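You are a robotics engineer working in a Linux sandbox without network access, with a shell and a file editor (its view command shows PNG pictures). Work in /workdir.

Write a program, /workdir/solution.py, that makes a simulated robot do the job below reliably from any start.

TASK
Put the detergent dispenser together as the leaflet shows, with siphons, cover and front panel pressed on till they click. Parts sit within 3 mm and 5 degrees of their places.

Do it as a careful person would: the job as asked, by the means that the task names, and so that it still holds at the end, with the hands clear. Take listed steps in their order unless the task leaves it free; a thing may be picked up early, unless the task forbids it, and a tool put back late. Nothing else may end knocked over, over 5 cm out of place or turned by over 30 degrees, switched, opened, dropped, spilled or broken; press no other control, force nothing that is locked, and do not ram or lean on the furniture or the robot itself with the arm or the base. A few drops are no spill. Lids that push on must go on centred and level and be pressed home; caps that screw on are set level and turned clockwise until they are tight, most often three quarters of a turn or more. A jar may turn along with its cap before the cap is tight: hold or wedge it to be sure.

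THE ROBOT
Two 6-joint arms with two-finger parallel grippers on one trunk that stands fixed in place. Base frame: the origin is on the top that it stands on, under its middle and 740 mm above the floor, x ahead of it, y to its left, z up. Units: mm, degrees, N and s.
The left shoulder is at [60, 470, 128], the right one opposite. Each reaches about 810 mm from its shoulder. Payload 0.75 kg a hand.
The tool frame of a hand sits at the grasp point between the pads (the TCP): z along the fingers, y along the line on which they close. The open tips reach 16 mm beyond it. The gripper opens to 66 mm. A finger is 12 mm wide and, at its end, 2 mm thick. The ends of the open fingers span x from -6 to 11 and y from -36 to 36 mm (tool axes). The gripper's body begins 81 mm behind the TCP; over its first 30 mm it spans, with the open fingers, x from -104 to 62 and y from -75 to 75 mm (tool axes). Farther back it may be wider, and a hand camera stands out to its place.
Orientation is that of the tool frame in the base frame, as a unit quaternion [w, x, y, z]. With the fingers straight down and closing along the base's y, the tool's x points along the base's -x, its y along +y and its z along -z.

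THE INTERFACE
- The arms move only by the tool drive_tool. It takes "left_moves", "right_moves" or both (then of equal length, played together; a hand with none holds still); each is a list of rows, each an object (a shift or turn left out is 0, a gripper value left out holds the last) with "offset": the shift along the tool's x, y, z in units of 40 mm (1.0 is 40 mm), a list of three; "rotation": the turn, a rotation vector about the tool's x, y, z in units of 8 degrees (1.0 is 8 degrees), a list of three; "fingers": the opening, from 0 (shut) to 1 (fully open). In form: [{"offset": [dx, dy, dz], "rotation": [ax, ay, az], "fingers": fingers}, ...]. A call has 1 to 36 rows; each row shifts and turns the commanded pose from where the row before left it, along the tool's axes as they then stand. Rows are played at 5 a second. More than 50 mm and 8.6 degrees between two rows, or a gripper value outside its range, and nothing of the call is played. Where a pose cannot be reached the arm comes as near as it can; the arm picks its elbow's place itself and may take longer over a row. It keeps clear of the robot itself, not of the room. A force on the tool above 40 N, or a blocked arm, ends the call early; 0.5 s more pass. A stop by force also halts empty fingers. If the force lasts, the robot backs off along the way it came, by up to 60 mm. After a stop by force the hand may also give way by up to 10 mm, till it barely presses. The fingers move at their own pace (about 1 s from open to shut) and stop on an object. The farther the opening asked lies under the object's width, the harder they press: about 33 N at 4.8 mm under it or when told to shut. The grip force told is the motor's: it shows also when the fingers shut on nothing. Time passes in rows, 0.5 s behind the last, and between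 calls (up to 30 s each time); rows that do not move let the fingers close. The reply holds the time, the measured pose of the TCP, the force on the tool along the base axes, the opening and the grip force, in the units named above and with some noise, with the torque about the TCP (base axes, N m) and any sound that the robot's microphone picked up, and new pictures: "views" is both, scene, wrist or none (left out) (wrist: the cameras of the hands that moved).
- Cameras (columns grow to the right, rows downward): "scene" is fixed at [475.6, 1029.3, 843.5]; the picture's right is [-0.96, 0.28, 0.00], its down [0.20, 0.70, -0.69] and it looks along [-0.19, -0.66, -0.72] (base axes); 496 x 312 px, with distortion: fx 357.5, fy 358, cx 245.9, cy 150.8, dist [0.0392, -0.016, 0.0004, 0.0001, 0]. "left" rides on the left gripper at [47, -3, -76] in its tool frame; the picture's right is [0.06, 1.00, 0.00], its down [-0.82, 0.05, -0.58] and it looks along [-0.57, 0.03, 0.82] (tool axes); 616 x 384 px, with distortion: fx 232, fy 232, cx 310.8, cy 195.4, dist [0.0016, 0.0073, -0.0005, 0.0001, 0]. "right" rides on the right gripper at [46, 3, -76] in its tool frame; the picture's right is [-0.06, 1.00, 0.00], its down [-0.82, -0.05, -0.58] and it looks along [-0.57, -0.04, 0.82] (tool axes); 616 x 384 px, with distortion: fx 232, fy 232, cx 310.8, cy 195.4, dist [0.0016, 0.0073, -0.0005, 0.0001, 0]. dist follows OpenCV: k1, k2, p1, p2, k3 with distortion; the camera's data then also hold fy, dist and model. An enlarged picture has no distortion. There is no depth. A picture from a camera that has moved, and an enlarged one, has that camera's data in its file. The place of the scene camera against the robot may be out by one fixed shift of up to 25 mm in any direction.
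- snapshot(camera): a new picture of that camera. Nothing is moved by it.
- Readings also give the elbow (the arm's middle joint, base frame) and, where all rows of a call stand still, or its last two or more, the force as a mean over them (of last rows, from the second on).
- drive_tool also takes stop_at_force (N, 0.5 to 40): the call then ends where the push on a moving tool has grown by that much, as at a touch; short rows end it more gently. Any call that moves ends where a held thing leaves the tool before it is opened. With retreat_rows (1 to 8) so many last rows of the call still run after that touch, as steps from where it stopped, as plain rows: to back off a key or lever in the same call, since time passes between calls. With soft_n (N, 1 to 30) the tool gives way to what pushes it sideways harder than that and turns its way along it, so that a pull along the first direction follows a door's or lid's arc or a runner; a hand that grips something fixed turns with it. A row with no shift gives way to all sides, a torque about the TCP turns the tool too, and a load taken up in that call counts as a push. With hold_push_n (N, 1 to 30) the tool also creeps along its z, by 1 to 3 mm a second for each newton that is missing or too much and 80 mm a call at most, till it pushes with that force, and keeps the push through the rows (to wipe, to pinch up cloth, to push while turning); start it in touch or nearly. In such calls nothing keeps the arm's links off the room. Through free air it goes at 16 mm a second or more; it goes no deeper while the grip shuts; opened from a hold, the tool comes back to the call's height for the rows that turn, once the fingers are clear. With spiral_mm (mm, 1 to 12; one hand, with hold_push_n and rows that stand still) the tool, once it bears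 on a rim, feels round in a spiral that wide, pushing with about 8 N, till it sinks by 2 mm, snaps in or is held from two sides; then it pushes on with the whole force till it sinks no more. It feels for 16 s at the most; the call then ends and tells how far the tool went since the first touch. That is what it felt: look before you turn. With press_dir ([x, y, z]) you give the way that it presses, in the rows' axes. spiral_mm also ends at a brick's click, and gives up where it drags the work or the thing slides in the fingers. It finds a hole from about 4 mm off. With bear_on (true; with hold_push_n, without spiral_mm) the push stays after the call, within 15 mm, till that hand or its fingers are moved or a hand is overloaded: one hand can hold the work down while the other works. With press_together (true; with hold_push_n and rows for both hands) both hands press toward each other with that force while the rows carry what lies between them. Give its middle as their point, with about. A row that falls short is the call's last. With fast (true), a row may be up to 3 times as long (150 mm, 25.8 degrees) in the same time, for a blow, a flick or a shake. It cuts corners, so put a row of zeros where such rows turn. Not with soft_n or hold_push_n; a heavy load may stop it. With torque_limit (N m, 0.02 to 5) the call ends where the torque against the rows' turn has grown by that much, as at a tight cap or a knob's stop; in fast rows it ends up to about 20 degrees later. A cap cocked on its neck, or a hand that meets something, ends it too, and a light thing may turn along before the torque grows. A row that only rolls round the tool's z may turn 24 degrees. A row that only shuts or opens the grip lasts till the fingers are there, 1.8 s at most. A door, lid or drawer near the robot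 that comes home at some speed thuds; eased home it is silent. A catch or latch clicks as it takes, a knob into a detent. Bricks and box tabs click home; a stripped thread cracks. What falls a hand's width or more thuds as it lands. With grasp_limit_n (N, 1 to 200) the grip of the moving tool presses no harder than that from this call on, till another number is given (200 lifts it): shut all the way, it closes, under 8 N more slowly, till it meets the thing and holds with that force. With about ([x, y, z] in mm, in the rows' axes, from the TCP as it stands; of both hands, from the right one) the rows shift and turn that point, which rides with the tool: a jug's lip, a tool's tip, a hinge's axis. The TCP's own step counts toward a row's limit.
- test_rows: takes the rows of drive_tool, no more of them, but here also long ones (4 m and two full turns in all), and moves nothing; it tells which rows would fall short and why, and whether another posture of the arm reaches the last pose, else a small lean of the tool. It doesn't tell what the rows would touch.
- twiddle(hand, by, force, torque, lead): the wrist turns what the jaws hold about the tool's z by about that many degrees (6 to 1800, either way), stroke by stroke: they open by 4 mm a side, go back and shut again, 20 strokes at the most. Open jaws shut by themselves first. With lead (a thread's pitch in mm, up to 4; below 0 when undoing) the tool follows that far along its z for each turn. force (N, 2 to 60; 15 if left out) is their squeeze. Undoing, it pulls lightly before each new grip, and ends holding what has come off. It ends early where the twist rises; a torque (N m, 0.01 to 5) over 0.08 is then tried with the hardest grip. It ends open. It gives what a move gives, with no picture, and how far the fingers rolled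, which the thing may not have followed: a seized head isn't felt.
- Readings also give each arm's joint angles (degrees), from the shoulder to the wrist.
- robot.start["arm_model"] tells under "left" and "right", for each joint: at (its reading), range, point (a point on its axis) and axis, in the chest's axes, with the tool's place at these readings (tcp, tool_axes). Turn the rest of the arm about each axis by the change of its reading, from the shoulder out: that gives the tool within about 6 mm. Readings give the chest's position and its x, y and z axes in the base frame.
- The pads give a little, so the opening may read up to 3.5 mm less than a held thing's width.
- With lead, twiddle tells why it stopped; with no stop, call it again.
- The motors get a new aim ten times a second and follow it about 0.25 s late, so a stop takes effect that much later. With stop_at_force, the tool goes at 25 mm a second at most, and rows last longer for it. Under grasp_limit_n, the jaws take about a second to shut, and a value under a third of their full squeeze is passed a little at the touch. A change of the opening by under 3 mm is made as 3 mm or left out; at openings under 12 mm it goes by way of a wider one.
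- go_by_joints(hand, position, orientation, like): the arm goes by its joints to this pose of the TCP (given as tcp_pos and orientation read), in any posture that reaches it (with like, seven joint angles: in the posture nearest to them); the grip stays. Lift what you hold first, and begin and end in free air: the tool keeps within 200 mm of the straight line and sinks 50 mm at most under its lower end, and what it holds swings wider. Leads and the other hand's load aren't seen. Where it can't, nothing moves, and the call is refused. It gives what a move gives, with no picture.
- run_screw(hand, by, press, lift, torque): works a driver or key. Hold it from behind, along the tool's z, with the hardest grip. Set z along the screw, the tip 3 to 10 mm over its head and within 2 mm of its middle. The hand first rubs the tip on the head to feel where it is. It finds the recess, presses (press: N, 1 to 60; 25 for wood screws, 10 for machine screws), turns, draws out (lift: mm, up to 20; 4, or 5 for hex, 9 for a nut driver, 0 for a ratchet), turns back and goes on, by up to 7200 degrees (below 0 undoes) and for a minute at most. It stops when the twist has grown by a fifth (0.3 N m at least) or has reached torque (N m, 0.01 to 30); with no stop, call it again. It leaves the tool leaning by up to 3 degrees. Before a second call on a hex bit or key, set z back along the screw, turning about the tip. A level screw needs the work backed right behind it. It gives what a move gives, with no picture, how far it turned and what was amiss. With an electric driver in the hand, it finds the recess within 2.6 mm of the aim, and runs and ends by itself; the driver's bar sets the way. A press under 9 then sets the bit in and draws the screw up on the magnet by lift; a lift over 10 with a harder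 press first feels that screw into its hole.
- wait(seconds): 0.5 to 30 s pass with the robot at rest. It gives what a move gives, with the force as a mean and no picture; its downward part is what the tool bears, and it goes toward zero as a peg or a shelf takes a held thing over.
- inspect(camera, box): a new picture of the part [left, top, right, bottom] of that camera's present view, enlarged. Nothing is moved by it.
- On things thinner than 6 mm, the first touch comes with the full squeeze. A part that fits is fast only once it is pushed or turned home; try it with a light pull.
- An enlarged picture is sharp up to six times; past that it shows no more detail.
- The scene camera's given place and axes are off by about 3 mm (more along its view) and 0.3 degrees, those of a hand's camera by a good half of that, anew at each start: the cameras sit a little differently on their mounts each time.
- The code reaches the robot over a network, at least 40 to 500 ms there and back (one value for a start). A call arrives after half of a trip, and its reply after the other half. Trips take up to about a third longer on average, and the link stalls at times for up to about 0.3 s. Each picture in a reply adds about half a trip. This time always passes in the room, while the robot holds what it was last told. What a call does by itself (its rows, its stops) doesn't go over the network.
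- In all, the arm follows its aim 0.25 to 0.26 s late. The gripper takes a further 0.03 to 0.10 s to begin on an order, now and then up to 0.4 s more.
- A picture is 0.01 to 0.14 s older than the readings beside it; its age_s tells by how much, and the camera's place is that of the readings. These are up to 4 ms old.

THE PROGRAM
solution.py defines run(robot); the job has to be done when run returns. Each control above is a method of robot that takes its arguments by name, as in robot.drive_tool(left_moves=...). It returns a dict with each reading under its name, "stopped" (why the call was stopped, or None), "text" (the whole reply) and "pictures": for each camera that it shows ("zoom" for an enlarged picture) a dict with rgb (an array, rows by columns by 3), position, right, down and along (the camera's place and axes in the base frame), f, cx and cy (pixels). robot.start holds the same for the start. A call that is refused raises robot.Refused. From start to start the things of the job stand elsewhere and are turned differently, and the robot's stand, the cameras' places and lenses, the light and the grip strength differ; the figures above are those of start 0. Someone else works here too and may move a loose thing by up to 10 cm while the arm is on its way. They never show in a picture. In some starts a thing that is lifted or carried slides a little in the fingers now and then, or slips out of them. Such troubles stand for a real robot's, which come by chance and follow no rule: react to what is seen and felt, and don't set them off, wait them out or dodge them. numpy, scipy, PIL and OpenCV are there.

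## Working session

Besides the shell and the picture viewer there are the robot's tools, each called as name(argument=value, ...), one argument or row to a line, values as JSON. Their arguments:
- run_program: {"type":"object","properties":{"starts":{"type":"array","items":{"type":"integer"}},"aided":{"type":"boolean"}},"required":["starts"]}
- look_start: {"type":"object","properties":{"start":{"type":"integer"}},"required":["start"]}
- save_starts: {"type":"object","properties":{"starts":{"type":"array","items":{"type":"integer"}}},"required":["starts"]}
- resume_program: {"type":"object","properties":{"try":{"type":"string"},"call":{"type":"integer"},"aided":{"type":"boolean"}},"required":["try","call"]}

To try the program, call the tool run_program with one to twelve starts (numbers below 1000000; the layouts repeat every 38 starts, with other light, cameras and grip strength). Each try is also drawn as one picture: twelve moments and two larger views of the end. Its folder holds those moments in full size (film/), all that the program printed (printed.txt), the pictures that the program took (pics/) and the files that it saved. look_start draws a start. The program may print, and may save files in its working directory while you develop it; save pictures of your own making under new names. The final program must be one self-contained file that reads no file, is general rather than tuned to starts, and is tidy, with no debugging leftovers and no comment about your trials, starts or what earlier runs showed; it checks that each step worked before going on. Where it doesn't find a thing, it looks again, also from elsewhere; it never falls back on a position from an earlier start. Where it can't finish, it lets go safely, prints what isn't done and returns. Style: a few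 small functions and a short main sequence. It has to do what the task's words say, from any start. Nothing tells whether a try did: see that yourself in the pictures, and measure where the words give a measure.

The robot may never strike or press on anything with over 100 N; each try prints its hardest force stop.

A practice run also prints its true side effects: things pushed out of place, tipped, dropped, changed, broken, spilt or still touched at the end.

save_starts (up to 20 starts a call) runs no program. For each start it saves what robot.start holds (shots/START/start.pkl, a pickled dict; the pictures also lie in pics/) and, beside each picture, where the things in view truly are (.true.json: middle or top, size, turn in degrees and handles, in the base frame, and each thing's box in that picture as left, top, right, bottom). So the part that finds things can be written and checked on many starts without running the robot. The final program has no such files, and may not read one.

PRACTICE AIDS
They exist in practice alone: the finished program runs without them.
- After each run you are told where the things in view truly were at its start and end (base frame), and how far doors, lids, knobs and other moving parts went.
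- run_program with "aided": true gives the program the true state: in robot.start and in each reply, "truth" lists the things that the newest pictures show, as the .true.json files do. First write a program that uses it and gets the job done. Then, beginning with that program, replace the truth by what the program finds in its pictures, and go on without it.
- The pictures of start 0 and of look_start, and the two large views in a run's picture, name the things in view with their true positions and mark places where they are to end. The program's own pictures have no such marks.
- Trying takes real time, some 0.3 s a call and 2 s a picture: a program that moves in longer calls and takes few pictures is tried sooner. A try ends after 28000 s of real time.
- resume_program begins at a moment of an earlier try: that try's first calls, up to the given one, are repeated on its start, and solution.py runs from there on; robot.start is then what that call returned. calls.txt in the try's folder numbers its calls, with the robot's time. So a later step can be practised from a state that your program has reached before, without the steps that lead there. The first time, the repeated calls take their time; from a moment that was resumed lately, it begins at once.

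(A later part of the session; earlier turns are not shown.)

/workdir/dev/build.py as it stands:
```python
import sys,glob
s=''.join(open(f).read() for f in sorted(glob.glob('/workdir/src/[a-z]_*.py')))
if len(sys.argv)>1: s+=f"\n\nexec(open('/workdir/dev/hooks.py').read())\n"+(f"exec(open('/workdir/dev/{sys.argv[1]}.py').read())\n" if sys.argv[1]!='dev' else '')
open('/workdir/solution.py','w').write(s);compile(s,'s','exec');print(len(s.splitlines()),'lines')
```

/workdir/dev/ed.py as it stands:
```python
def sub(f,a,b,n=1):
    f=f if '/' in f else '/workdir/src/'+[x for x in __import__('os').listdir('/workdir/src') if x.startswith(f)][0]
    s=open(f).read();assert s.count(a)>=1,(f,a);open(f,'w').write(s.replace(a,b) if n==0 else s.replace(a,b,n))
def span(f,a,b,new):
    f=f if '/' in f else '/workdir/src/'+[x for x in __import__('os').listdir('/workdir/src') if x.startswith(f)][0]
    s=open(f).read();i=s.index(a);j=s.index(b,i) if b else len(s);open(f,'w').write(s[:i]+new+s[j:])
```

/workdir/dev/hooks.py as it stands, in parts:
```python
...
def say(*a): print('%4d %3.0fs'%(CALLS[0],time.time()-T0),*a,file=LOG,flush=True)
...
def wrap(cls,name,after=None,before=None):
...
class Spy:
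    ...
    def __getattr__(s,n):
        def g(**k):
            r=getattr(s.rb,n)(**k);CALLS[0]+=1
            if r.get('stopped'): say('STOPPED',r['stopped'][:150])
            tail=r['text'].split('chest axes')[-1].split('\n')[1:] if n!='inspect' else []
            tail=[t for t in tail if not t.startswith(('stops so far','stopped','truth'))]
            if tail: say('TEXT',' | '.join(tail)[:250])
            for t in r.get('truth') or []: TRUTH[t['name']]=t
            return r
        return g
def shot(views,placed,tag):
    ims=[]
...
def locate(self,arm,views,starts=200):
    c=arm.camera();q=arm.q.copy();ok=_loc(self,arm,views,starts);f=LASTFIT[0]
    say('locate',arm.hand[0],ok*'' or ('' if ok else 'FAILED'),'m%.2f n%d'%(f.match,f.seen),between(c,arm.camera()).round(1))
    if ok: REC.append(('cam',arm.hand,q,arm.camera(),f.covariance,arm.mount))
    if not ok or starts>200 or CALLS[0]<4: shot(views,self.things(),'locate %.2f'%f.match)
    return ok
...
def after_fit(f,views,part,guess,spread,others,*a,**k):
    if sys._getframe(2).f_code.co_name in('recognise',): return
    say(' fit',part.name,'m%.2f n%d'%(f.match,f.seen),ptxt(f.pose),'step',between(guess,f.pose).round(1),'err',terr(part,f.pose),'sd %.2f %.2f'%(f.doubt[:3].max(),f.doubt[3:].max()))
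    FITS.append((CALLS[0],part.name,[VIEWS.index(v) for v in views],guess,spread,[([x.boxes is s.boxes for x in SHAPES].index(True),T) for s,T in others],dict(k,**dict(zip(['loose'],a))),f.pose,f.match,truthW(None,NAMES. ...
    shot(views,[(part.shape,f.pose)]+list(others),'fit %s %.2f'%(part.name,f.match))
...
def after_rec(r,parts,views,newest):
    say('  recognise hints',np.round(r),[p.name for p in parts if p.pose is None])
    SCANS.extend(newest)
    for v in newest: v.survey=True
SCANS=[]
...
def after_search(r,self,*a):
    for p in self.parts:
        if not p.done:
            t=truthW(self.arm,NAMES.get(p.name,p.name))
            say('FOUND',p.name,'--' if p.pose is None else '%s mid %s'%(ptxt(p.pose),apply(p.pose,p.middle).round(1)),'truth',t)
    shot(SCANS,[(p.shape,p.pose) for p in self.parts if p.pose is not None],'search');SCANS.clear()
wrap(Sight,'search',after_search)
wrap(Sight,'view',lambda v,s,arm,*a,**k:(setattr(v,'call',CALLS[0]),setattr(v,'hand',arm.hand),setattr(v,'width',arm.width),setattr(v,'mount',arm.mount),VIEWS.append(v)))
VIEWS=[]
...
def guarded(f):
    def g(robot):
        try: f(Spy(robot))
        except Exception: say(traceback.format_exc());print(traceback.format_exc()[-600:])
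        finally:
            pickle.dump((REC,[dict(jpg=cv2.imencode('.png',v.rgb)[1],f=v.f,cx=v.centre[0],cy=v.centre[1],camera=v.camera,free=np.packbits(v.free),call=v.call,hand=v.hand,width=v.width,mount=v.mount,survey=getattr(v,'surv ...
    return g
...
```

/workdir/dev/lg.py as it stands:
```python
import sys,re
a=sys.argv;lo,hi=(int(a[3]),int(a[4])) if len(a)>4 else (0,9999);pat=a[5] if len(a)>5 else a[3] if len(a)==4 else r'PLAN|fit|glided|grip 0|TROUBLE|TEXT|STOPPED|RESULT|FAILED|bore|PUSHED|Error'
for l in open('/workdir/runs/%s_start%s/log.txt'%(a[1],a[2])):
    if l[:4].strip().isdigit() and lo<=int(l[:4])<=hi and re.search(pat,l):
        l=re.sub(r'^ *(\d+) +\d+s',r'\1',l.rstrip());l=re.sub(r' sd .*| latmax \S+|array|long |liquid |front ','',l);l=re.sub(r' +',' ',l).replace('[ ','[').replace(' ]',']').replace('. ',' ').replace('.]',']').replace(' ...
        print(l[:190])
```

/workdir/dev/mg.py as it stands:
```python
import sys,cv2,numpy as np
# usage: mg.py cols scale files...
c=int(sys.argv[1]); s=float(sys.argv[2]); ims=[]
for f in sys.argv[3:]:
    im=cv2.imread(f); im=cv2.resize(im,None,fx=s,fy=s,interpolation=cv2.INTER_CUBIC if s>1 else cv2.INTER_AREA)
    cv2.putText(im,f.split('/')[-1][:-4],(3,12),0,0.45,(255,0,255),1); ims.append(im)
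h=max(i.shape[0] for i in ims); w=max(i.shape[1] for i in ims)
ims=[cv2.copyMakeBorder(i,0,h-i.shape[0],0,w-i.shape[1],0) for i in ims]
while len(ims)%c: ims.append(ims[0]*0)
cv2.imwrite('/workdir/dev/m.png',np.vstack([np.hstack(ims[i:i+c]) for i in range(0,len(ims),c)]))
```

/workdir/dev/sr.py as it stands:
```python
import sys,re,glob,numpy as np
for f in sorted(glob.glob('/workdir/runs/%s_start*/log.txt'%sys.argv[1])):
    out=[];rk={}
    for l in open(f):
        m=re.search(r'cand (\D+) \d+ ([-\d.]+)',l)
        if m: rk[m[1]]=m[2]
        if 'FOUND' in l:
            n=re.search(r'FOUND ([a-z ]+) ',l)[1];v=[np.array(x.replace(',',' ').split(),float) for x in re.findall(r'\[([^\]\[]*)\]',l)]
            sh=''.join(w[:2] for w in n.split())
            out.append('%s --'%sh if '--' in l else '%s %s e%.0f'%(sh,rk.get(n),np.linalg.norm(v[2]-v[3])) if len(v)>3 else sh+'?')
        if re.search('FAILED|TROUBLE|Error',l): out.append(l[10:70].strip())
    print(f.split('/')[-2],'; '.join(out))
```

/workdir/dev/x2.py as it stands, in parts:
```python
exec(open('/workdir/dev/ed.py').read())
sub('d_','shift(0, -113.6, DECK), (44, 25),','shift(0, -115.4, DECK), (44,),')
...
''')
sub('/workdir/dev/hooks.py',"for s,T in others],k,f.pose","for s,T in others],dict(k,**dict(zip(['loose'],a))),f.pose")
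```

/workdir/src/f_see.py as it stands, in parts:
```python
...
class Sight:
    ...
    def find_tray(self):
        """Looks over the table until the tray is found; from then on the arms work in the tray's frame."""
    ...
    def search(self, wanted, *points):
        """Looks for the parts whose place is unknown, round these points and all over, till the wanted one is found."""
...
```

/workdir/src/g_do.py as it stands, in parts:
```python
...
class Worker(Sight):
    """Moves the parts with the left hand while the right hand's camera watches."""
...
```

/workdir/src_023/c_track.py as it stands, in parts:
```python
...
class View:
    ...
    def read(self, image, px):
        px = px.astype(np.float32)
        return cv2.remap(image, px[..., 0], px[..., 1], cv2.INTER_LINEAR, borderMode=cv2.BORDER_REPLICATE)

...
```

View /workdir/dev/m.png

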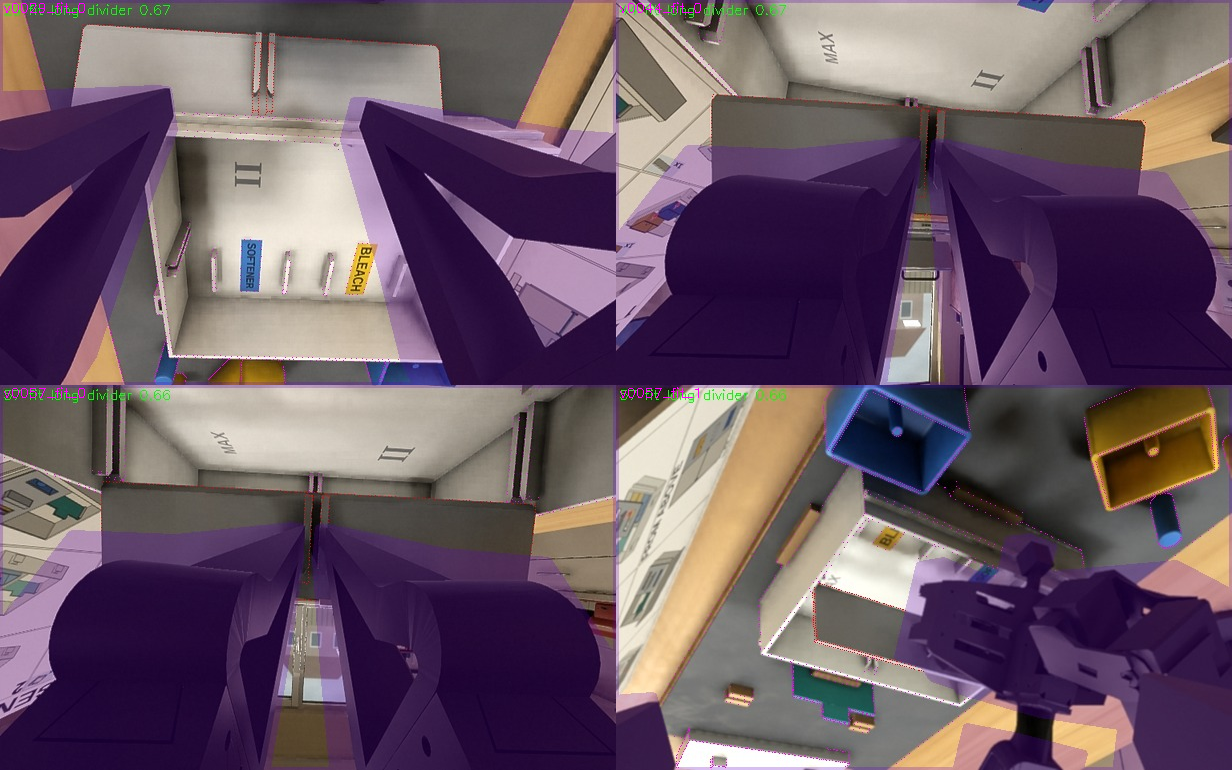

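```bash
cd /workdir; for s in 217 203 205 211; do echo == $s; grep -n "TROUBLE" runs/024_start$s/log.txt | cut -c1-120; for n in $(grep "TROUBLE.*expected" runs/024_start$s/log.txt | awk '{print $1}'); do python3 dev/lg.py 024 $s $((n-8)) $((n+30)) "PLAN|TROUBLE|FOUND|fit " | cut -c1-170 | head -12; done; done
```

```text
== 217
121: 231 459s TROUBLE the long divider does not go in
331: 700 2460s TROUBLE the cover isn't where it was expected
696 fit softener siphon m0.63 n144 [46.2 -44.2 20.3] [-149.9 0 0.2] step [-0.3 -0.1 0.9 -0.7 -0.2 -0] err 
696 fit softener siphon m0.63 n144 [46.2 -44.2 20.3] [-150 0 0.3] step [0 2 0.9 -0.2 -0.2 0] err 
696 PLAN cover grip 1 [295.7 -4.7 39.9] [180 -0.4 -179.5] to [46 0 58.3] [0 0 0] True q [-78 28 86 0 68 56] [-45 12 102 0 68 -91]
700 fit cover m0.11 n691 [298.9 -6.7 11.4] [177.6 0.7 0.1] step [3.4 -1.8 -1.5 0.3 -1.1 -2.4] err 
700 TROUBLE the cover isn't where it was expected
725 FOUND cover [234.2 -41.4 12.3] [-2.4 -0.1 0.1] mid [234.2 -41.4 24.8] truth None
725 FOUND panel [-386.3 -16.6 28.3] [95.5 0.2 91] mid [-350.5 -13.1 26.2] truth None
725 PLAN cover grip 2 [234.1 -41.5 39.3] [-2.4 -0.1 -179.9] to [46 0 58.3] [0 0 0] True q [-74 18 104 0 61 -118] [-46 12 102 0 68 -92]
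729 fit cover m0.73 n690 [234 -41.1 11.8] [-2.3 -0.3 0.1] step [-0.2 0.4 -0.5 0 -0.2 0.1] err 
== 203
151: 292 547s TROUBLE the softener siphon isn't where it was expected
292 fit softener siphon m0.28 n81 [49.5 -49.3 59.8] [-0.1 0.3 0.5] step [0.3 0 1.5 0.8 0.5 0] err 
292 TROUBLE the softener siphon isn't where it was expected
== 205
92: 177 366s TROUBLE the softener insert isn't where it was expected
173 fit bleach insert m0.64 n564 [45.4 45.2 15.5] [0 0.4 -0.1] step [-0.2 -0.4 -0.1 -0.4 0.5 -0.1] err 
173 fit bleach insert m0.64 n564 [45.4 45.2 15.5] [0 0.4 -0.1] step [-0.6 0.2 0.1 -0.1 0.4 0] err 
173 PLAN softener insert grip 0 [158.1 95.9 52.6] [-71.5 1 -179.9] to [46 -45 15.4] [0 0 0] True q [-61 25 90 2 66 -35] [-47 -1 127 2 56 88]
177 fit softener insert m0.05 n411 [157.1 101.5 12.4] [107.6 -0.8 0.9] step [-0.8 4.9 -0.2 -0.5 0.8 -0.9] err 
177 TROUBLE the softener insert isn't where it was expected
205 FOUND softener insert [205.9 6.6 11.8] [109.9 0.5 -0.8] mid [205.6 6.7 31.8] truth None
205 FOUND bleach siphon [210.8 -115.4 11.5] [50.3 0.3 -0] mid [210.9 -115.4 29] truth None
205 FOUND softener siphon [121.5 -86.6 19.4] [58.3 0 88] mid [136.4 -95.8 20] truth None
205 FOUND cover [296.3 -5.1 11.8] [179.9 -0.4 0.4] mid [296.4 -5 24.3] truth None
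205 FOUND panel [-356.2 -45.9 28] [-162.8 4.8 91.3] mid [-366.7 -11.5 25.8] truth None
205 PLAN softener insert grip 89 [205.2 6.7 51.8] [-70.1 -0.5 -179.2] to [46 -45 15.4] [0 0 0] True q [-70 14 108 1 60 -45] [-47 -1 127 2 56 88]
== 211
```

```bash
cd /workdir; python3 dev/lg.py 024 203 270 350 "PLAN|TROUBLE|FOUND|fit |bore|glided" | cut -c1-170 | head -22; python3 dev/lg.py 024 211 0 60 "PLAN|TROUBLE|FOUND|recog" | cut -c1-170;  python3 dev/lg.py 024 211 420 999 "PLAN|TROUBLE|FOUND|recog|RESULT" | cut -c1-170; python3 dev/mg.py 2 1 runs/024_start203/v0292_fit_*.jpg $(ls runs/024_start211/v00*_search_*.jpg | tail -4)
```

```text
273 fit softener siphon m0.79 n48 [151 -115.5 21.5] [-175 0.3 1.4] step [0.6 0.3 9.9 -0.5 0 -0] err 
273 bore 35 0.025
273 PLAN softener siphon grip 80 [150.7 -114.6 59.5] [125 1.4 -179.6] to [45.7 -44.4 19.4] [0 0 0] True q [-72 -8 134 -1 55 118] [-48 -1 126 1 55 -33]
277 fit softener siphon m0.67 n92 [151.7 -114.8 11.5] [-174.9 -0.6 -1.4] step [0.6 0.7 -10 2.7 1.1 0] err 
277 PLAN softener siphon grip 201 [152.1 -115.7 49.5] [125.1 -1.5 179.8] to [45.7 -44.4 19.4] [0 0 0] True q [-74 -9 137 2 51 114] [-48 -2 127 1 55 -34]
280 fit softener siphon m0.69 n92 [151.5 -115 11.5] [-174.9 -0.3 -1] step [-0.2 -0.1 0 -0.4 -0.3 -0] err 
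285 glided left 0.6 off [0.7 -0.8 0.6 -0.3 -0.2 0.1] w27.7 13.7:4 5.1:4 0.6:4
292 fit softener siphon m0.28 n81 [49.5 -49.3 59.8] [-0.1 0.3 0.5] step [0.3 0 1.5 0.8 0.5 0] err 
292 TROUBLE the softener siphon isn't where it was expected
299 glided left 6.7 off [-0.5 0.7 6.7 0.3 0 0.1] w14.9 15.1:2 11.6:4 7.3:4 6.9:13 6.7:-1
323 FOUND softener siphon [203.1 -78 11.4] [-30 -0.3 -0] mid [203 -77.9 28.9] truth None
323 FOUND cover [296.5 -5.2 11.2] [-0.1 -0.6 -0.1] mid [296.4 -5.2 23.7] truth None
323 FOUND panel [-298.1 -4.9 11.6] [-89.9 0 -0.4] mid [-299.3 -4.9 47.6] truth None
327 fit softener siphon m0.79 n48 [203.3 -77.8 21.2] [-30 -0.5 -0.9] step [0.2 0.2 9.7 -0.9 0.3 -0] err 
327 bore 35 0.024
327 PLAN softener siphon grip 101 [203.2 -77.1 59.2] [120 0.9 -179.5] to [45.7 -44.4 19.4] [120 0 0] True q [-78 2 122 0 56 117] [-48 -1 127 1 54 -4]
331 fit softener siphon m0.64 n92 [203.4 -77.7 11.5] [-30 0.4 0.2] step [0.1 0 -9.7 1.4 0.3 -0] err 
331 PLAN softener siphon grip 220 [203.5 -78 49.5] [120 -0.4 -180] to [45.7 -44.4 19.4] [120 0 0] True q [-79 1 125 1 53 115] [-48 -2 127 1 54 -4]
334 fit softener siphon m0.67 n92 [203.5 -77.6 11.4] [-30 0.4 0.2] step [0.1 0.1 0 0 0 0] err 
339 glided left 0.7 off [0.7 -0.1 0.7 0.2 -0.1 -0.2] w27.9 13.1:4 4.8:4 0.7:4
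346 fit softener siphon m0.54 n85 [47.4 -47.2 60.8] [120.3 -0.7 -0.6] step [0.2 0 0.4 0.5 0.4 0] err 
9 recognise hints [] ['divider', 'baffle', 'panel']
16 recognise hints [] ['panel']
23 recognise hints [] ['panel']
23 FOUND divider [-225.2 -5.7 8.8] [90 0.3 0.8] mid [-224.9 -5.6 32.8] truth None
23 FOUND baffle [-154 -4.9 11.2] [90.2 -0.2 -0.7] mid [-154.3 -5 38.2] truth None
23 FOUND bleach insert [190.9 -49.5 13.3] [47 2.4 -1.7] mid [191.1 -48.5 33.3] truth None
23 FOUND softener insert [154.1 63.4 13.9] [-63 1.6 4.3] mid [153 62.2 33.8] truth None
23 FOUND bleach siphon [210.4 -115.7 11.5] [-165.3 0.1 -0.1] mid [210.3 -115.7 29] truth None
23 FOUND softener siphon [150.3 -115.8 11.5] [-132.7 -0.3 0.5] mid [150.3 -115.6 29] truth None
23 FOUND cover [295.4 -5.5 12.9] [180 -0.6 -0.2] mid [295.6 -5.6 25.4] truth None
23 FOUND panel -- truth None
26 PLAN divider grip 21 [-224.7 -28.6 44.9] [-90 -0.3 179.2] to [8 0 15.4] [90 0 0] True q [-9 25 93 0 64 37] [-40 11 112 -1 58 6]
428 RESULT cover True [-0.12 0.61 0.8 0.08 -0.18 0.02] True None
434 recognise hints [] ['panel']
441 recognise hints [] ['panel']
448 recognise hints [] ['panel']
```

View /workdir/dev/m.png

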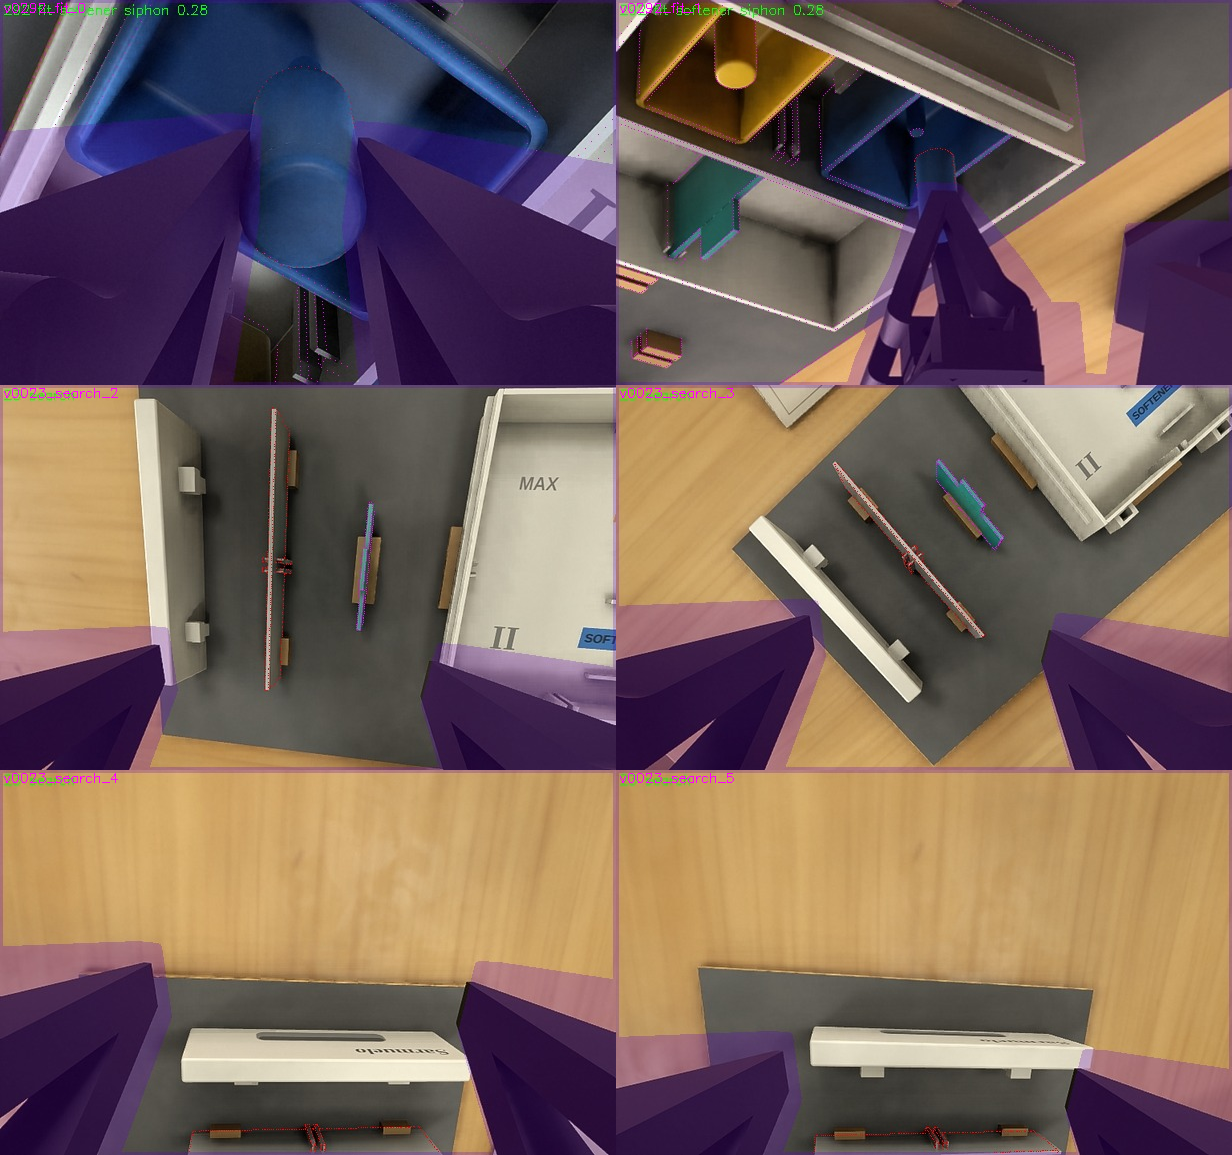

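```bash
cd /workdir; python3 - <<'E'
exec(open('dev/ed.py').read())
H='/workdir/dev/hooks.py'
sub(H,"wrap(Sight,'view',lambda v,s,arm,*a,**k:(setattr(v,'call',CALLS[0]),setattr(v,'hand',arm.hand),setattr(v,'width',arm.width),setattr(v,'mount',arm.mount),VIEWS.append(v)))",
"""def after_view(v,s,arm,*a,**k):
    v.idx=len(VIEWS);VIEWS.append(dict(jpg=cv2.imencode('.png',v.rgb)[1],f=v.f,cx=v.centre[0],cy=v.centre[1],camera=v.camera,free=np.packbits(v.free),call=CALLS[0],hand=arm.hand,width=arm.width,mount=arm.mount,survey=False))
wrap(Sight,'view',after_view)
def dump(): pickle.dump((REC,VIEWS),open('rec.pkl','wb'));pickle.dump(FITS,open('fits.pkl','wb'))""")
sub(H,"[VIEWS.index(v) for v in views]","[v.idx for v in views]")
sub(H,"    for v in newest: v.survey=True","    for v in newest: VIEWS[v.idx]['survey']=True")
sub(H,"    if ok: REC.append(('cam'","    for v in views: VIEWS[v.idx]['camera']=v.camera\n    if ok: REC.append(('cam'")
span(H,"            pickle.dump((REC,[dict(jpg","    return g\nif 'run'","            dump();say('end',__import__('resource').getrusage(0).ru_maxrss//1024,'MB')\n")
sub(H,"'search');SCANS.clear()","'search');SCANS.clear();dump()")
E
cat dev/x2.py dev/sr.py | head -30; cat > dev/so.py <<'E'
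def run(robot):
    worker = Worker(robot)
    worker.find_tray()
    worker.search(worker.parts[0])
    print([p.name for p in worker.parts if p.pose is None])
run=guarded(run)
E
python3 dev/build.py so; cat dev/t31.py
```

```text
exec(open('/workdir/dev/ed.py').read())
sub('d_','shift(0, -113.6, DECK), (44, 25),','shift(0, -115.4, DECK), (44,),')
sub('d_','skews=[shift(0, -2.5, 0)], turns=(0,)','turns=(0,)')
sub('d_','\n             skews=[turn("z", 11), turn("z", -11)],',' skews=(11, -11),')
sub('d_','\n             skews=[turn("z", -18), turn("z", 18)],',' skews=(-18, 18),')
sub('d_','skews=(np.eye(4),)','skews=(0,)')
sub('d_','offset by one of its skews to gain room','turned by one of its skews to gain room')
sub('g_','skew = max(part.skews, key=','skew = max((turn("z", a) for a in part.skews), key=')
sub('d_','(50, 60.1, 4.6, 10.7, 19, 35)], 0)','(50, 60.1, 4.6, 10.7, 19, 35), (50, 60.1, 9, 10.7, 15, 20)], 0)')
sub('d_','''    def alike(self''','''    def levelled(self, T):
        """The nearest pose in which the part lies flat on the board."""
        up = T[2, :3]
        flat = up.round() if self.shape.tube is None or abs(up[2]) > 0.5 else up * (1, 1, 0)
        tilt = np.degrees(np.cross(T[:3, :3] @ unit(flat), Z))
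        return self.resting(nudged(T @ shift(*self.middle), np.r_[0, 0, 0, tilt]) @ shift(*-self.middle))

    def alike(self''')
sub('f_','''def stray_edges''','''def fit_flat(views, part, fit, others):
    """The fit of a loose part lying flat on the board where that suits the pictures about as well, else the given one."""
    level = part.levelled(fit.pose)
    if norm(between(fit.pose, level)[2:]) > 15:
        return fit
    flat = fit_part(views, part, level, np.array([3, 3, 0.15, 0.1, 0.1, 2]), others, starts=60)
    return flat if flat.score > fit.score - 0.06 else fit


def stray_edges''')
sub('g_','''        fit = max((fit_part(views, part, T, spread, self.things(but=part), loose=not (carried or at_tray))
                   for T in (guess, *alternatives)), key=lambda fit: fit.score)
''','''        loose, others = not (carried or at_tray), self.things(but=part)
1212 lines
exec(open('/workdir/dev/load.py').read())
run,name=sys.argv[1],sys.argv[2];ks=list(map(int,sys.argv[3:]))
V=[v for v in views_of(run) if v.survey];P=leaflet();part=[p for p in P if name in p.name][0];ims=[]
for k in ks:
    view=V[k];im=view.rgb[...,::-1].copy();m=colour_mask(view,part.colour);im[m>0]=im[m>0]*.6+np.array([0,100,0])
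    for blob,cut in patches(view,part.colour,[]):
        cv2.polylines(im,[blob.astype(np.int32)],True,(0,0,255))
        for c in blob[cut,0]: cv2.circle(im,c.astype(int),3,(255,0,0))
        G=part_guesses(view,blob,cut,part);print(k,centroid(blob).round(),cv2.contourArea(blob),len(G))
        for T in G:
            showing=[v for v in V[:max(ks)+1] if v.shows(v.project(apply(T,part.shape.cloud(10)))).mean()>.6][-4:]
            f=fit_part(showing,part,T,np.array([7,7,7,6,6,4.]),FIXED,loose=True,starts=40)
            print('   ',ptxt(T),'->',ptxt(f.pose),'%.2f af%.1f'%(f.score,f.afloat),np.round([stray_edges(v,part,f.pose,FIXED) for v in showing],2))
    ims.append(im)
montage(ims,2)
```

run_program(
  starts=[211,232,234,237,246,250,256,257,260,263,244,247],
  aided=true,
)

```text
start 211: the program ran to its end; ended at 80 s after 23 calls; force stops 0; side effects: none; picture: runs/025_start211/film.png
truly, at the start (base frame, mm): long divider middle [516.0, 382.0, 35.0], turned -45.0 degrees; liquid baffle middle [467.0, 332.0, 38.0], turned -45.0 degrees; softener insert middle [297.0, 68.0, 31.0], turned -18.0 degrees; bleach insert middle [192.0, 117.0, 31.0], turned -88.0 degrees; softener siphon middle [173.0, 194.0, 29.0], turned -135.0 degrees; bleach siphon middle [131.0, 152.0, 29.0], turned -135.0 degrees; insert cover middle [148.0, 14.0, 24.0], turned -135.0 degrees; front panel middle [568.0, 434.0, 47.0], turned 135.0 degrees; detergent dispenser middle [356.0, 224.0, 37.0], turned -135.0 degrees; grey work board middle [343.0, 237.0, 12.0], turned -135.0 degrees; dispenser leaflet middle [552.0, 50.0, 133.0], turned -138.0 degrees
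truly, at the end (base frame, mm): long divider middle [516.0, 382.0, 35.0], turned -45.0 degrees; liquid baffle middle [467.0, 332.0, 38.0], turned -45.0 degrees; softener insert middle [297.0, 68.0, 31.0], turned -18.0 degrees; bleach insert middle [192.0, 117.0, 31.0], turned -88.0 degrees; softener siphon middle [173.0, 194.0, 29.0], turned -135.0 degrees; bleach siphon middle [131.0, 152.0, 29.0], turned -135.0 degrees; insert cover middle [148.0, 14.0, 24.0], turned -135.0 degrees; front panel middle [568.0, 434.0, 47.0], turned 135.0 degrees; detergent dispenser middle [356.0, 224.0, 37.0], turned -135.0 degrees; grey work board middle [343.0, 237.0, 12.0], turned -135.0 degrees
['front panel']

start 232: the program ran to its end; ended at 53 s after 16 calls; force stops 0; side effects: none; picture: runs/025_start232/film.png
truly, at the start (base frame, mm): long divider middle [516.0, 382.0, 35.0], turned -45.0 degrees; liquid baffle middle [467.0, 332.0, 38.0], turned -45.0 degrees; softener insert middle [316.0, 37.0, 31.0], turned 142.0 degrees; bleach insert middle [218.0, 67.0, 31.0], turned -135.0 degrees; softener siphon middle [174.0, 212.0, 19.0], turned -64.0 degrees; bleach siphon middle [131.0, 152.0, 29.0], turned -135.0 degrees; insert cover middle [148.0, 14.0, 24.0], turned -135.0 degrees; front panel middle [568.0, 434.0, 47.0], turned 135.0 degrees; detergent dispenser middle [356.0, 224.0, 37.0], turned -135.0 degrees; grey work board middle [343.0, 237.0, 12.0], turned -135.0 degrees; dispenser leaflet middle [529.0, 28.0, 133.0], turned -133.0 degrees
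truly, at the end (base frame, mm): long divider middle [516.0, 382.0, 35.0], turned -45.0 degrees; liquid baffle middle [467.0, 332.0, 38.0], turned -45.0 degrees; softener insert middle [316.0, 37.0, 31.0], turned 142.0 degrees; bleach insert middle [218.0, 67.0, 31.0], turned -135.0 degrees; softener siphon middle [174.0, 212.0, 19.0], turned -64.0 degrees; bleach siphon middle [131.0, 152.0, 29.0], turned -135.0 degrees; insert cover middle [148.0, 14.0, 24.0], turned -135.0 degrees; front panel middle [568.0, 434.0, 47.0], turned 135.0 degrees; detergent dispenser middle [356.0, 224.0, 37.0], turned -135.0 degrees; grey work board middle [343.0, 237.0, 12.0], turned -135.0 degrees; dispenser leaflet middle [529.0, 28.0, 133.0], turned -133.0 degrees
[]

start 234: the program ran to its end; ended at 50 s after 16 calls; force stops 0; side effects: none; picture: runs/025_start234/film.png
truly, at the start (base frame, mm): long divider middle [516.0, 382.0, 35.0], turned -45.0 degrees; liquid baffle middle [467.0, 332.0, 38.0], turned -45.0 degrees; softener insert middle [320.0, 55.0, 31.0], turned -103.0 degrees; bleach insert middle [191.0, 120.0, 31.0], turned -16.0 degrees; softener siphon middle [173.0, 194.0, 29.0], turned -135.0 degrees; bleach siphon middle [131.0, 152.0, 29.0], turned -135.0 degrees; insert cover middle [148.0, 14.0, 24.0], turned -135.0 degrees; front panel middle [568.0, 434.0, 47.0], turned 135.0 degrees; detergent dispenser middle [356.0, 224.0, 37.0], turned -135.0 degrees; grey work board middle [343.0, 237.0, 12.0], turned -135.0 degrees
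truly, at the end (base frame, mm): long divider middle [516.0, 382.0, 35.0], turned -45.0 degrees; liquid baffle middle [467.0, 332.0, 38.0], turned -45.0 degrees; softener insert middle [320.0, 55.0, 31.0], turned -103.0 degrees; bleach insert middle [191.0, 120.0, 31.0], turned -16.0 degrees; softener siphon middle [173.0, 194.0, 29.0], turned -135.0 degrees; bleach siphon middle [131.0, 152.0, 29.0], turned -135.0 degrees; insert cover middle [148.0, 14.0, 24.0], turned -135.0 degrees; front panel middle [568.0, 434.0, 47.0], turned 135.0 degrees; detergent dispenser middle [356.0, 224.0, 37.0], turned -135.0 degrees; grey work board middle [343.0, 237.0, 12.0], turned -135.0 degrees
[]

start 237: the program ran to its end; ended at 56 s after 16 calls; force stops 0; side effects: none; picture: runs/025_start237/film.png
truly, at the start (base frame, mm): long divider middle [516.0, 382.0, 35.0], turned -45.0 degrees; liquid baffle middle [467.0, 332.0, 38.0], turned -45.0 degrees; softener insert middle [283.0, 42.0, 31.0], turned -135.0 degrees; bleach insert middle [215.0, 150.0, 31.0], turned -103.0 degrees; softener siphon middle [173.0, 194.0, 29.0], turned -135.0 degrees; bleach siphon middle [131.0, 152.0, 29.0], turned -135.0 degrees; insert cover middle [148.0, 14.0, 24.0], turned -135.0 degrees; front panel middle [568.0, 434.0, 47.0], turned 135.0 degrees; detergent dispenser middle [356.0, 224.0, 37.0], turned -135.0 degrees; grey work board middle [343.0, 237.0, 12.0], turned -135.0 degrees; dispenser leaflet middle [558.0, 72.0, 133.0], turned -133.0 degrees
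truly, at the end (base frame, mm): long divider middle [516.0, 382.0, 35.0], turned -45.0 degrees; liquid baffle middle [467.0, 332.0, 38.0], turned -45.0 degrees; softener insert middle [283.0, 42.0, 31.0], turned -135.0 degrees; bleach insert middle [215.0, 150.0, 31.0], turned -103.0 degrees; softener siphon middle [173.0, 194.0, 29.0], turned -135.0 degrees; bleach siphon middle [131.0, 152.0, 29.0], turned -135.0 degrees; insert cover middle [148.0, 14.0, 24.0], turned -135.0 degrees; front panel middle [568.0, 434.0, 47.0], turned 135.0 degrees; detergent dispenser middle [356.0, 224.0, 37.0], turned -135.0 degrees; grey work board middle [343.0, 237.0, 12.0], turned -135.0 degrees; dispenser leaflet middle [558.0, 72.0, 133.0], turned -133.0 degrees
[]

start 246: the program ran to its end; ended at 77 s after 24 calls; force stops 0; side effects: none; picture: runs/025_start246/film.png
truly, at the start (base frame, mm): long divider middle [516.0, 382.0, 35.0], turned -45.0 degrees; liquid baffle middle [467.0, 332.0, 38.0], turned -45.0 degrees; softener insert middle [289.0, 28.0, 31.0], turned 21.0 degrees; bleach insert middle [221.0, 151.0, 31.0], turned 51.0 degrees; softener siphon middle [144.0, 191.0, 19.0], turned 5.0 degrees; bleach siphon middle [131.0, 152.0, 29.0], turned -135.0 degrees; insert cover middle [148.0, 14.0, 24.0], turned -135.0 degrees; front panel middle [568.0, 434.0, 47.0], turned 135.0 degrees; detergent dispenser middle [356.0, 224.0, 37.0], turned -135.0 degrees; grey work board middle [343.0, 237.0, 12.0], turned -135.0 degrees
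truly, at the end (base frame, mm): long divider middle [516.0, 382.0, 35.0], turned -45.0 degrees; liquid baffle middle [467.0, 332.0, 38.0], turned -45.0 degrees; softener insert middle [289.0, 28.0, 31.0], turned 21.0 degrees; bleach insert middle [221.0, 151.0, 31.0], turned 51.0 degrees; softener siphon middle [144.0, 191.0, 19.0], turned 5.0 degrees; bleach siphon middle [131.0, 152.0, 29.0], turned -135.0 degrees; insert cover middle [148.0, 14.0, 24.0], turned -135.0 degrees; front panel middle [568.0, 434.0, 47.0], turned 135.0 degrees; detergent dispenser middle [356.0, 224.0, 37.0], turned -135.0 degrees; grey work board middle [343.0, 237.0, 12.0], turned -135.0 degrees; dispenser leaflet middle [556.0, 64.0, 133.0], turned -135.0 degrees
[]

start 250: the program ran to its end; ended at 61 s after 17 calls; force stops 0; side effects: none; picture: runs/025_start250/film.png
truly, at the start (base frame, mm): long divider middle [516.0, 382.0, 35.0], turned -45.0 degrees; liquid baffle middle [467.0, 332.0, 38.0], turned -45.0 degrees; softener insert middle [290.0, 28.0, 31.0], turned 69.0 degrees; bleach insert middle [219.0, 106.0, 31.0], turned -135.0 degrees; softener siphon middle [164.0, 199.0, 19.0], turned 173.0 degrees; bleach siphon middle [131.0, 152.0, 29.0], turned -135.0 degrees; insert cover middle [148.0, 14.0, 24.0], turned -135.0 degrees; front panel middle [568.0, 434.0, 47.0], turned 135.0 degrees; detergent dispenser middle [356.0, 224.0, 37.0], turned -135.0 degrees; grey work board middle [343.0, 237.0, 12.0], turned -135.0 degrees; dispenser leaflet middle [566.0, 54.0, 133.0], turned -134.0 degrees
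truly, at the end (base frame, mm): long divider middle [516.0, 382.0, 35.0], turned -45.0 degrees; liquid baffle middle [467.0, 332.0, 38.0], turned -45.0 degrees; softener insert middle [290.0, 28.0, 31.0], turned 69.0 degrees; bleach insert middle [219.0, 106.0, 31.0], turned -135.0 degrees; softener siphon middle [164.0, 199.0, 19.0], turned 173.0 degrees; bleach siphon middle [131.0, 152.0, 29.0], turned -135.0 degrees; insert cover middle [148.0, 14.0, 24.0], turned -135.0 degrees; front panel middle [568.0, 434.0, 47.0], turned 135.0 degrees; detergent dispenser middle [356.0, 224.0, 37.0], turned -135.0 degrees; grey work board middle [343.0, 237.0, 12.0], turned -135.0 degrees; dispenser leaflet middle [566.0, 54.0, 133.0], turned -134.0 degrees
[]

start 256: the program ran to its end; ended at 53 s after 16 calls; force stops 0; side effects: none; picture: runs/025_start256/film.png
truly, at the start (base frame, mm): long divider middle [516.0, 382.0, 35.0], turned -45.0 degrees; liquid baffle middle [467.0, 332.0, 38.0], turned -45.0 degrees; softener insert middle [283.0, 42.0, 31.0], turned -135.0 degrees; bleach insert middle [219.0, 106.0, 31.0], turned -135.0 degrees; softener siphon middle [173.0, 194.0, 29.0], turned -135.0 degrees; bleach siphon middle [131.0, 152.0, 29.0], turned -135.0 degrees; insert cover middle [148.0, 14.0, 24.0], turned -135.0 degrees; front panel middle [568.0, 434.0, 47.0], turned 135.0 degrees; detergent dispenser middle [356.0, 224.0, 37.0], turned -135.0 degrees; grey work board middle [343.0, 237.0, 12.0], turned -135.0 degrees
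truly, at the end (base frame, mm): long divider middle [516.0, 382.0, 35.0], turned -45.0 degrees; liquid baffle middle [467.0, 332.0, 38.0], turned -45.0 degrees; softener insert middle [283.0, 42.0, 31.0], turned -135.0 degrees; bleach insert middle [219.0, 106.0, 31.0], turned -135.0 degrees; softener siphon middle [173.0, 194.0, 29.0], turned -135.0 degrees; bleach siphon middle [131.0, 152.0, 29.0], turned -135.0 degrees; insert cover middle [148.0, 14.0, 24.0], turned -135.0 degrees; front panel middle [568.0, 434.0, 47.0], turned 135.0 degrees; detergent dispenser middle [356.0, 224.0, 37.0], turned -135.0 degrees; dispenser leaflet middle [530.0, 38.0, 133.0], turned -134.0 degrees; grey work board middle [343.0, 237.0, 12.0], turned -135.0 degrees
[]

start 257: the program ran to its end; ended at 59 s after 16 calls; force stops 0; side effects: none; picture: runs/025_start257/film.png
truly, at the start (base frame, mm): long divider middle [516.0, 382.0, 35.0], turned -45.0 degrees; liquid baffle middle [467.0, 332.0, 38.0], turned -45.0 degrees; softener insert middle [317.0, 67.0, 31.0], turned 146.0 degrees; bleach insert middle [199.0, 119.0, 31.0], turned -126.0 degrees; softener siphon middle [173.0, 194.0, 29.0], turned -135.0 degrees; bleach siphon middle [123.0, 165.0, 19.0], turned 45.0 degrees; insert cover middle [148.0, 14.0, 24.0], turned -135.0 degrees; front panel middle [568.0, 434.0, 47.0], turned 135.0 degrees; detergent dispenser middle [356.0, 224.0, 37.0], turned -135.0 degrees; grey work board middle [343.0, 237.0, 12.0], turned -135.0 degrees
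truly, at the end (base frame, mm): long divider middle [516.0, 382.0, 35.0], turned -45.0 degrees; liquid baffle middle [467.0, 332.0, 38.0], turned -45.0 degrees; softener insert middle [317.0, 67.0, 31.0], turned 146.0 degrees; bleach insert middle [199.0, 119.0, 31.0], turned -126.0 degrees; softener siphon middle [173.0, 194.0, 29.0], turned -135.0 degrees; bleach siphon middle [123.0, 165.0, 19.0], turned 45.0 degrees; insert cover middle [148.0, 14.0, 24.0], turned -135.0 degrees; front panel middle [568.0, 434.0, 47.0], turned 135.0 degrees; detergent dispenser middle [356.0, 224.0, 37.0], turned -135.0 degrees; grey work board middle [343.0, 237.0, 12.0], turned -135.0 degrees; dispenser leaflet middle [510.0, 3.0, 133.0], turned -135.0 degrees
[]

start 260: the program ran to its end; ended at 80 s after 24 calls; force stops 0; side effects: none; picture: runs/025_start260/film.png
truly, at the start (base frame, mm): long divider middle [516.0, 382.0, 35.0], turned -45.0 degrees; liquid baffle middle [467.0, 332.0, 38.0], turned -45.0 degrees; softener insert middle [284.0, 15.0, 31.0], turned 96.0 degrees; bleach insert middle [219.0, 106.0, 31.0], turned -135.0 degrees; softener siphon middle [200.0, 186.0, 19.0], turned -26.0 degrees; bleach siphon middle [132.0, 143.0, 19.0], turned -66.0 degrees; insert cover middle [148.0, 14.0, 24.0], turned -135.0 degrees; front panel middle [568.0, 434.0, 47.0], turned 135.0 degrees; detergent dispenser middle [356.0, 224.0, 37.0], turned -135.0 degrees; grey work board middle [343.0, 237.0, 12.0], turned -135.0 degrees
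truly, at the end (base frame, mm): long divider middle [516.0, 382.0, 35.0], turned -45.0 degrees; liquid baffle middle [467.0, 332.0, 38.0], turned -45.0 degrees; softener insert middle [284.0, 15.0, 31.0], turned 96.0 degrees; bleach insert middle [219.0, 106.0, 31.0], turned -135.0 degrees; softener siphon middle [200.0, 186.0, 19.0], turned -26.0 degrees; bleach siphon middle [132.0, 143.0, 19.0], turned -66.0 degrees; insert cover middle [148.0, 14.0, 24.0], turned -135.0 degrees; front panel middle [568.0, 434.0, 47.0], turned 135.0 degrees; detergent dispenser middle [356.0, 224.0, 37.0], turned -135.0 degrees; grey work board middle [343.0, 237.0, 12.0], turned -135.0 degrees; dispenser leaflet middle [601.0, 117.0, 133.0], turned -134.0 degrees
[]

start 263: the program ran to its end; ended at 84 s after 22 calls; force stops 0; side effects: none; picture: runs/025_start263/film.png
truly, at the start (base frame, mm): long divider middle [516.0, 382.0, 35.0], turned -45.0 degrees; liquid baffle middle [467.0, 332.0, 38.0], turned -45.0 degrees; softener insert middle [283.0, 42.0, 31.0], turned -135.0 degrees; bleach insert middle [220.0, 118.0, 31.0], turned -7.0 degrees; softener siphon middle [157.0, 202.0, 19.0], turned -21.0 degrees; bleach siphon middle [120.0, 148.0, 19.0], turned -147.0 degrees; insert cover middle [148.0, 14.0, 24.0], turned -135.0 degrees; front panel middle [568.0, 434.0, 47.0], turned 135.0 degrees; detergent dispenser middle [356.0, 224.0, 37.0], turned -135.0 degrees; grey work board middle [343.0, 237.0, 12.0], turned -135.0 degrees; dispenser leaflet middle [572.0, 88.0, 133.0], turned -135.0 degrees
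truly, at the end (base frame, mm): long divider middle [516.0, 382.0, 35.0], turned -45.0 degrees; liquid baffle middle [467.0, 332.0, 38.0], turned -45.0 degrees; softener insert middle [283.0, 42.0, 31.0], turned -135.0 degrees; bleach insert middle [220.0, 118.0, 31.0], turned -7.0 degrees; softener siphon middle [157.0, 202.0, 19.0], turned -21.0 degrees; bleach siphon middle [120.0, 148.0, 19.0], turned -147.0 degrees; insert cover middle [148.0, 14.0, 24.0], turned -135.0 degrees; front panel middle [568.0, 434.0, 47.0], turned 135.0 degrees; dispenser leaflet middle [572.0, 88.0, 133.0], turned -135.0 degrees; detergent dispenser middle [356.0, 224.0, 37.0], turned -135.0 degrees; grey work board middle [343.0, 237.0, 12.0], turned -135.0 degrees
[]

start 244: the program ran to its end; ended at 106 s after 30 calls; force stops 0; side effects: none; picture: runs/025_start244/film.png
truly, at the start (base frame, mm): long divider middle [516.0, 382.0, 35.0], turned -45.0 degrees; liquid baffle middle [467.0, 332.0, 38.0], turned -45.0 degrees; softener insert middle [307.0, 27.0, 31.0], turned -107.0 degrees; bleach insert middle [231.0, 138.0, 31.0], turned 167.0 degrees; softener siphon middle [173.0, 194.0, 29.0], turned -135.0 degrees; bleach siphon middle [131.0, 152.0, 29.0], turned -135.0 degrees; insert cover middle [148.0, 14.0, 24.0], turned -135.0 degrees; front panel middle [606.0, 487.0, 24.0], turned -156.0 degrees; detergent dispenser middle [356.0, 224.0, 37.0], turned -135.0 degrees; grey work board middle [343.0, 237.0, 12.0], turned -135.0 degrees
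truly, at the end (base frame, mm): long divider middle [516.0, 382.0, 35.0], turned -45.0 degrees; liquid baffle middle [467.0, 332.0, 38.0], turned -45.0 degrees; softener insert middle [307.0, 27.0, 31.0], turned -107.0 degrees; bleach insert middle [231.0, 138.0, 31.0], turned 167.0 degrees; softener siphon middle [173.0, 194.0, 29.0], turned -135.0 degrees; bleach siphon middle [131.0, 152.0, 29.0], turned -135.0 degrees; insert cover middle [148.0, 14.0, 24.0], turned -135.0 degrees; front panel middle [606.0, 487.0, 24.0], turned -156.0 degrees
[]

start 247: the program ran to its end; ended at 87 s after 28 calls; force stops 0; side effects: none; picture: runs/025_start247/film.png
truly, at the start (base frame, mm): long divider middle [516.0, 382.0, 35.0], turned -45.0 degrees; liquid baffle middle [467.0, 332.0, 38.0], turned -45.0 degrees; softener insert middle [321.0, 37.0, 31.0], turned 57.0 degrees; bleach insert middle [227.0, 138.0, 31.0], turned 11.0 degrees; softener siphon middle [173.0, 194.0, 29.0], turned -135.0 degrees; bleach siphon middle [151.0, 159.0, 19.0], turned -151.0 degrees; insert cover middle [148.0, 14.0, 24.0], turned -135.0 degrees; front panel middle [609.0, 460.0, 25.0], turned -111.0 degrees; detergent dispenser middle [356.0, 224.0, 37.0], turned -135.0 degrees; grey work board middle [343.0, 237.0, 12.0], turned -135.0 degrees
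truly, at the end (base frame, mm): long divider middle [516.0, 382.0, 35.0], turned -45.0 degrees; liquid baffle middle [467.0, 332.0, 38.0], turned -45.0 degrees; softener insert middle [321.0, 37.0, 31.0], turned 57.0 degrees; bleach insert middle [227.0, 138.0, 31.0], turned 11.0 degrees; softener siphon middle [173.0, 194.0, 29.0], turned -135.0 degrees; bleach siphon middle [151.0, 159.0, 19.0], turned -151.0 degrees; insert cover middle [148.0, 14.0, 24.0], turned -135.0 degrees; front panel middle [609.0, 460.0, 25.0], turned -111.0 degrees; detergent dispenser middle [356.0, 224.0, 37.0], turned -135.0 degrees; grey work board middle [343.0, 237.0, 12.0], turned -135.0 degrees; dispenser leaflet middle [534.0, 34.0, 133.0], turned -136.0 degrees
[]
```

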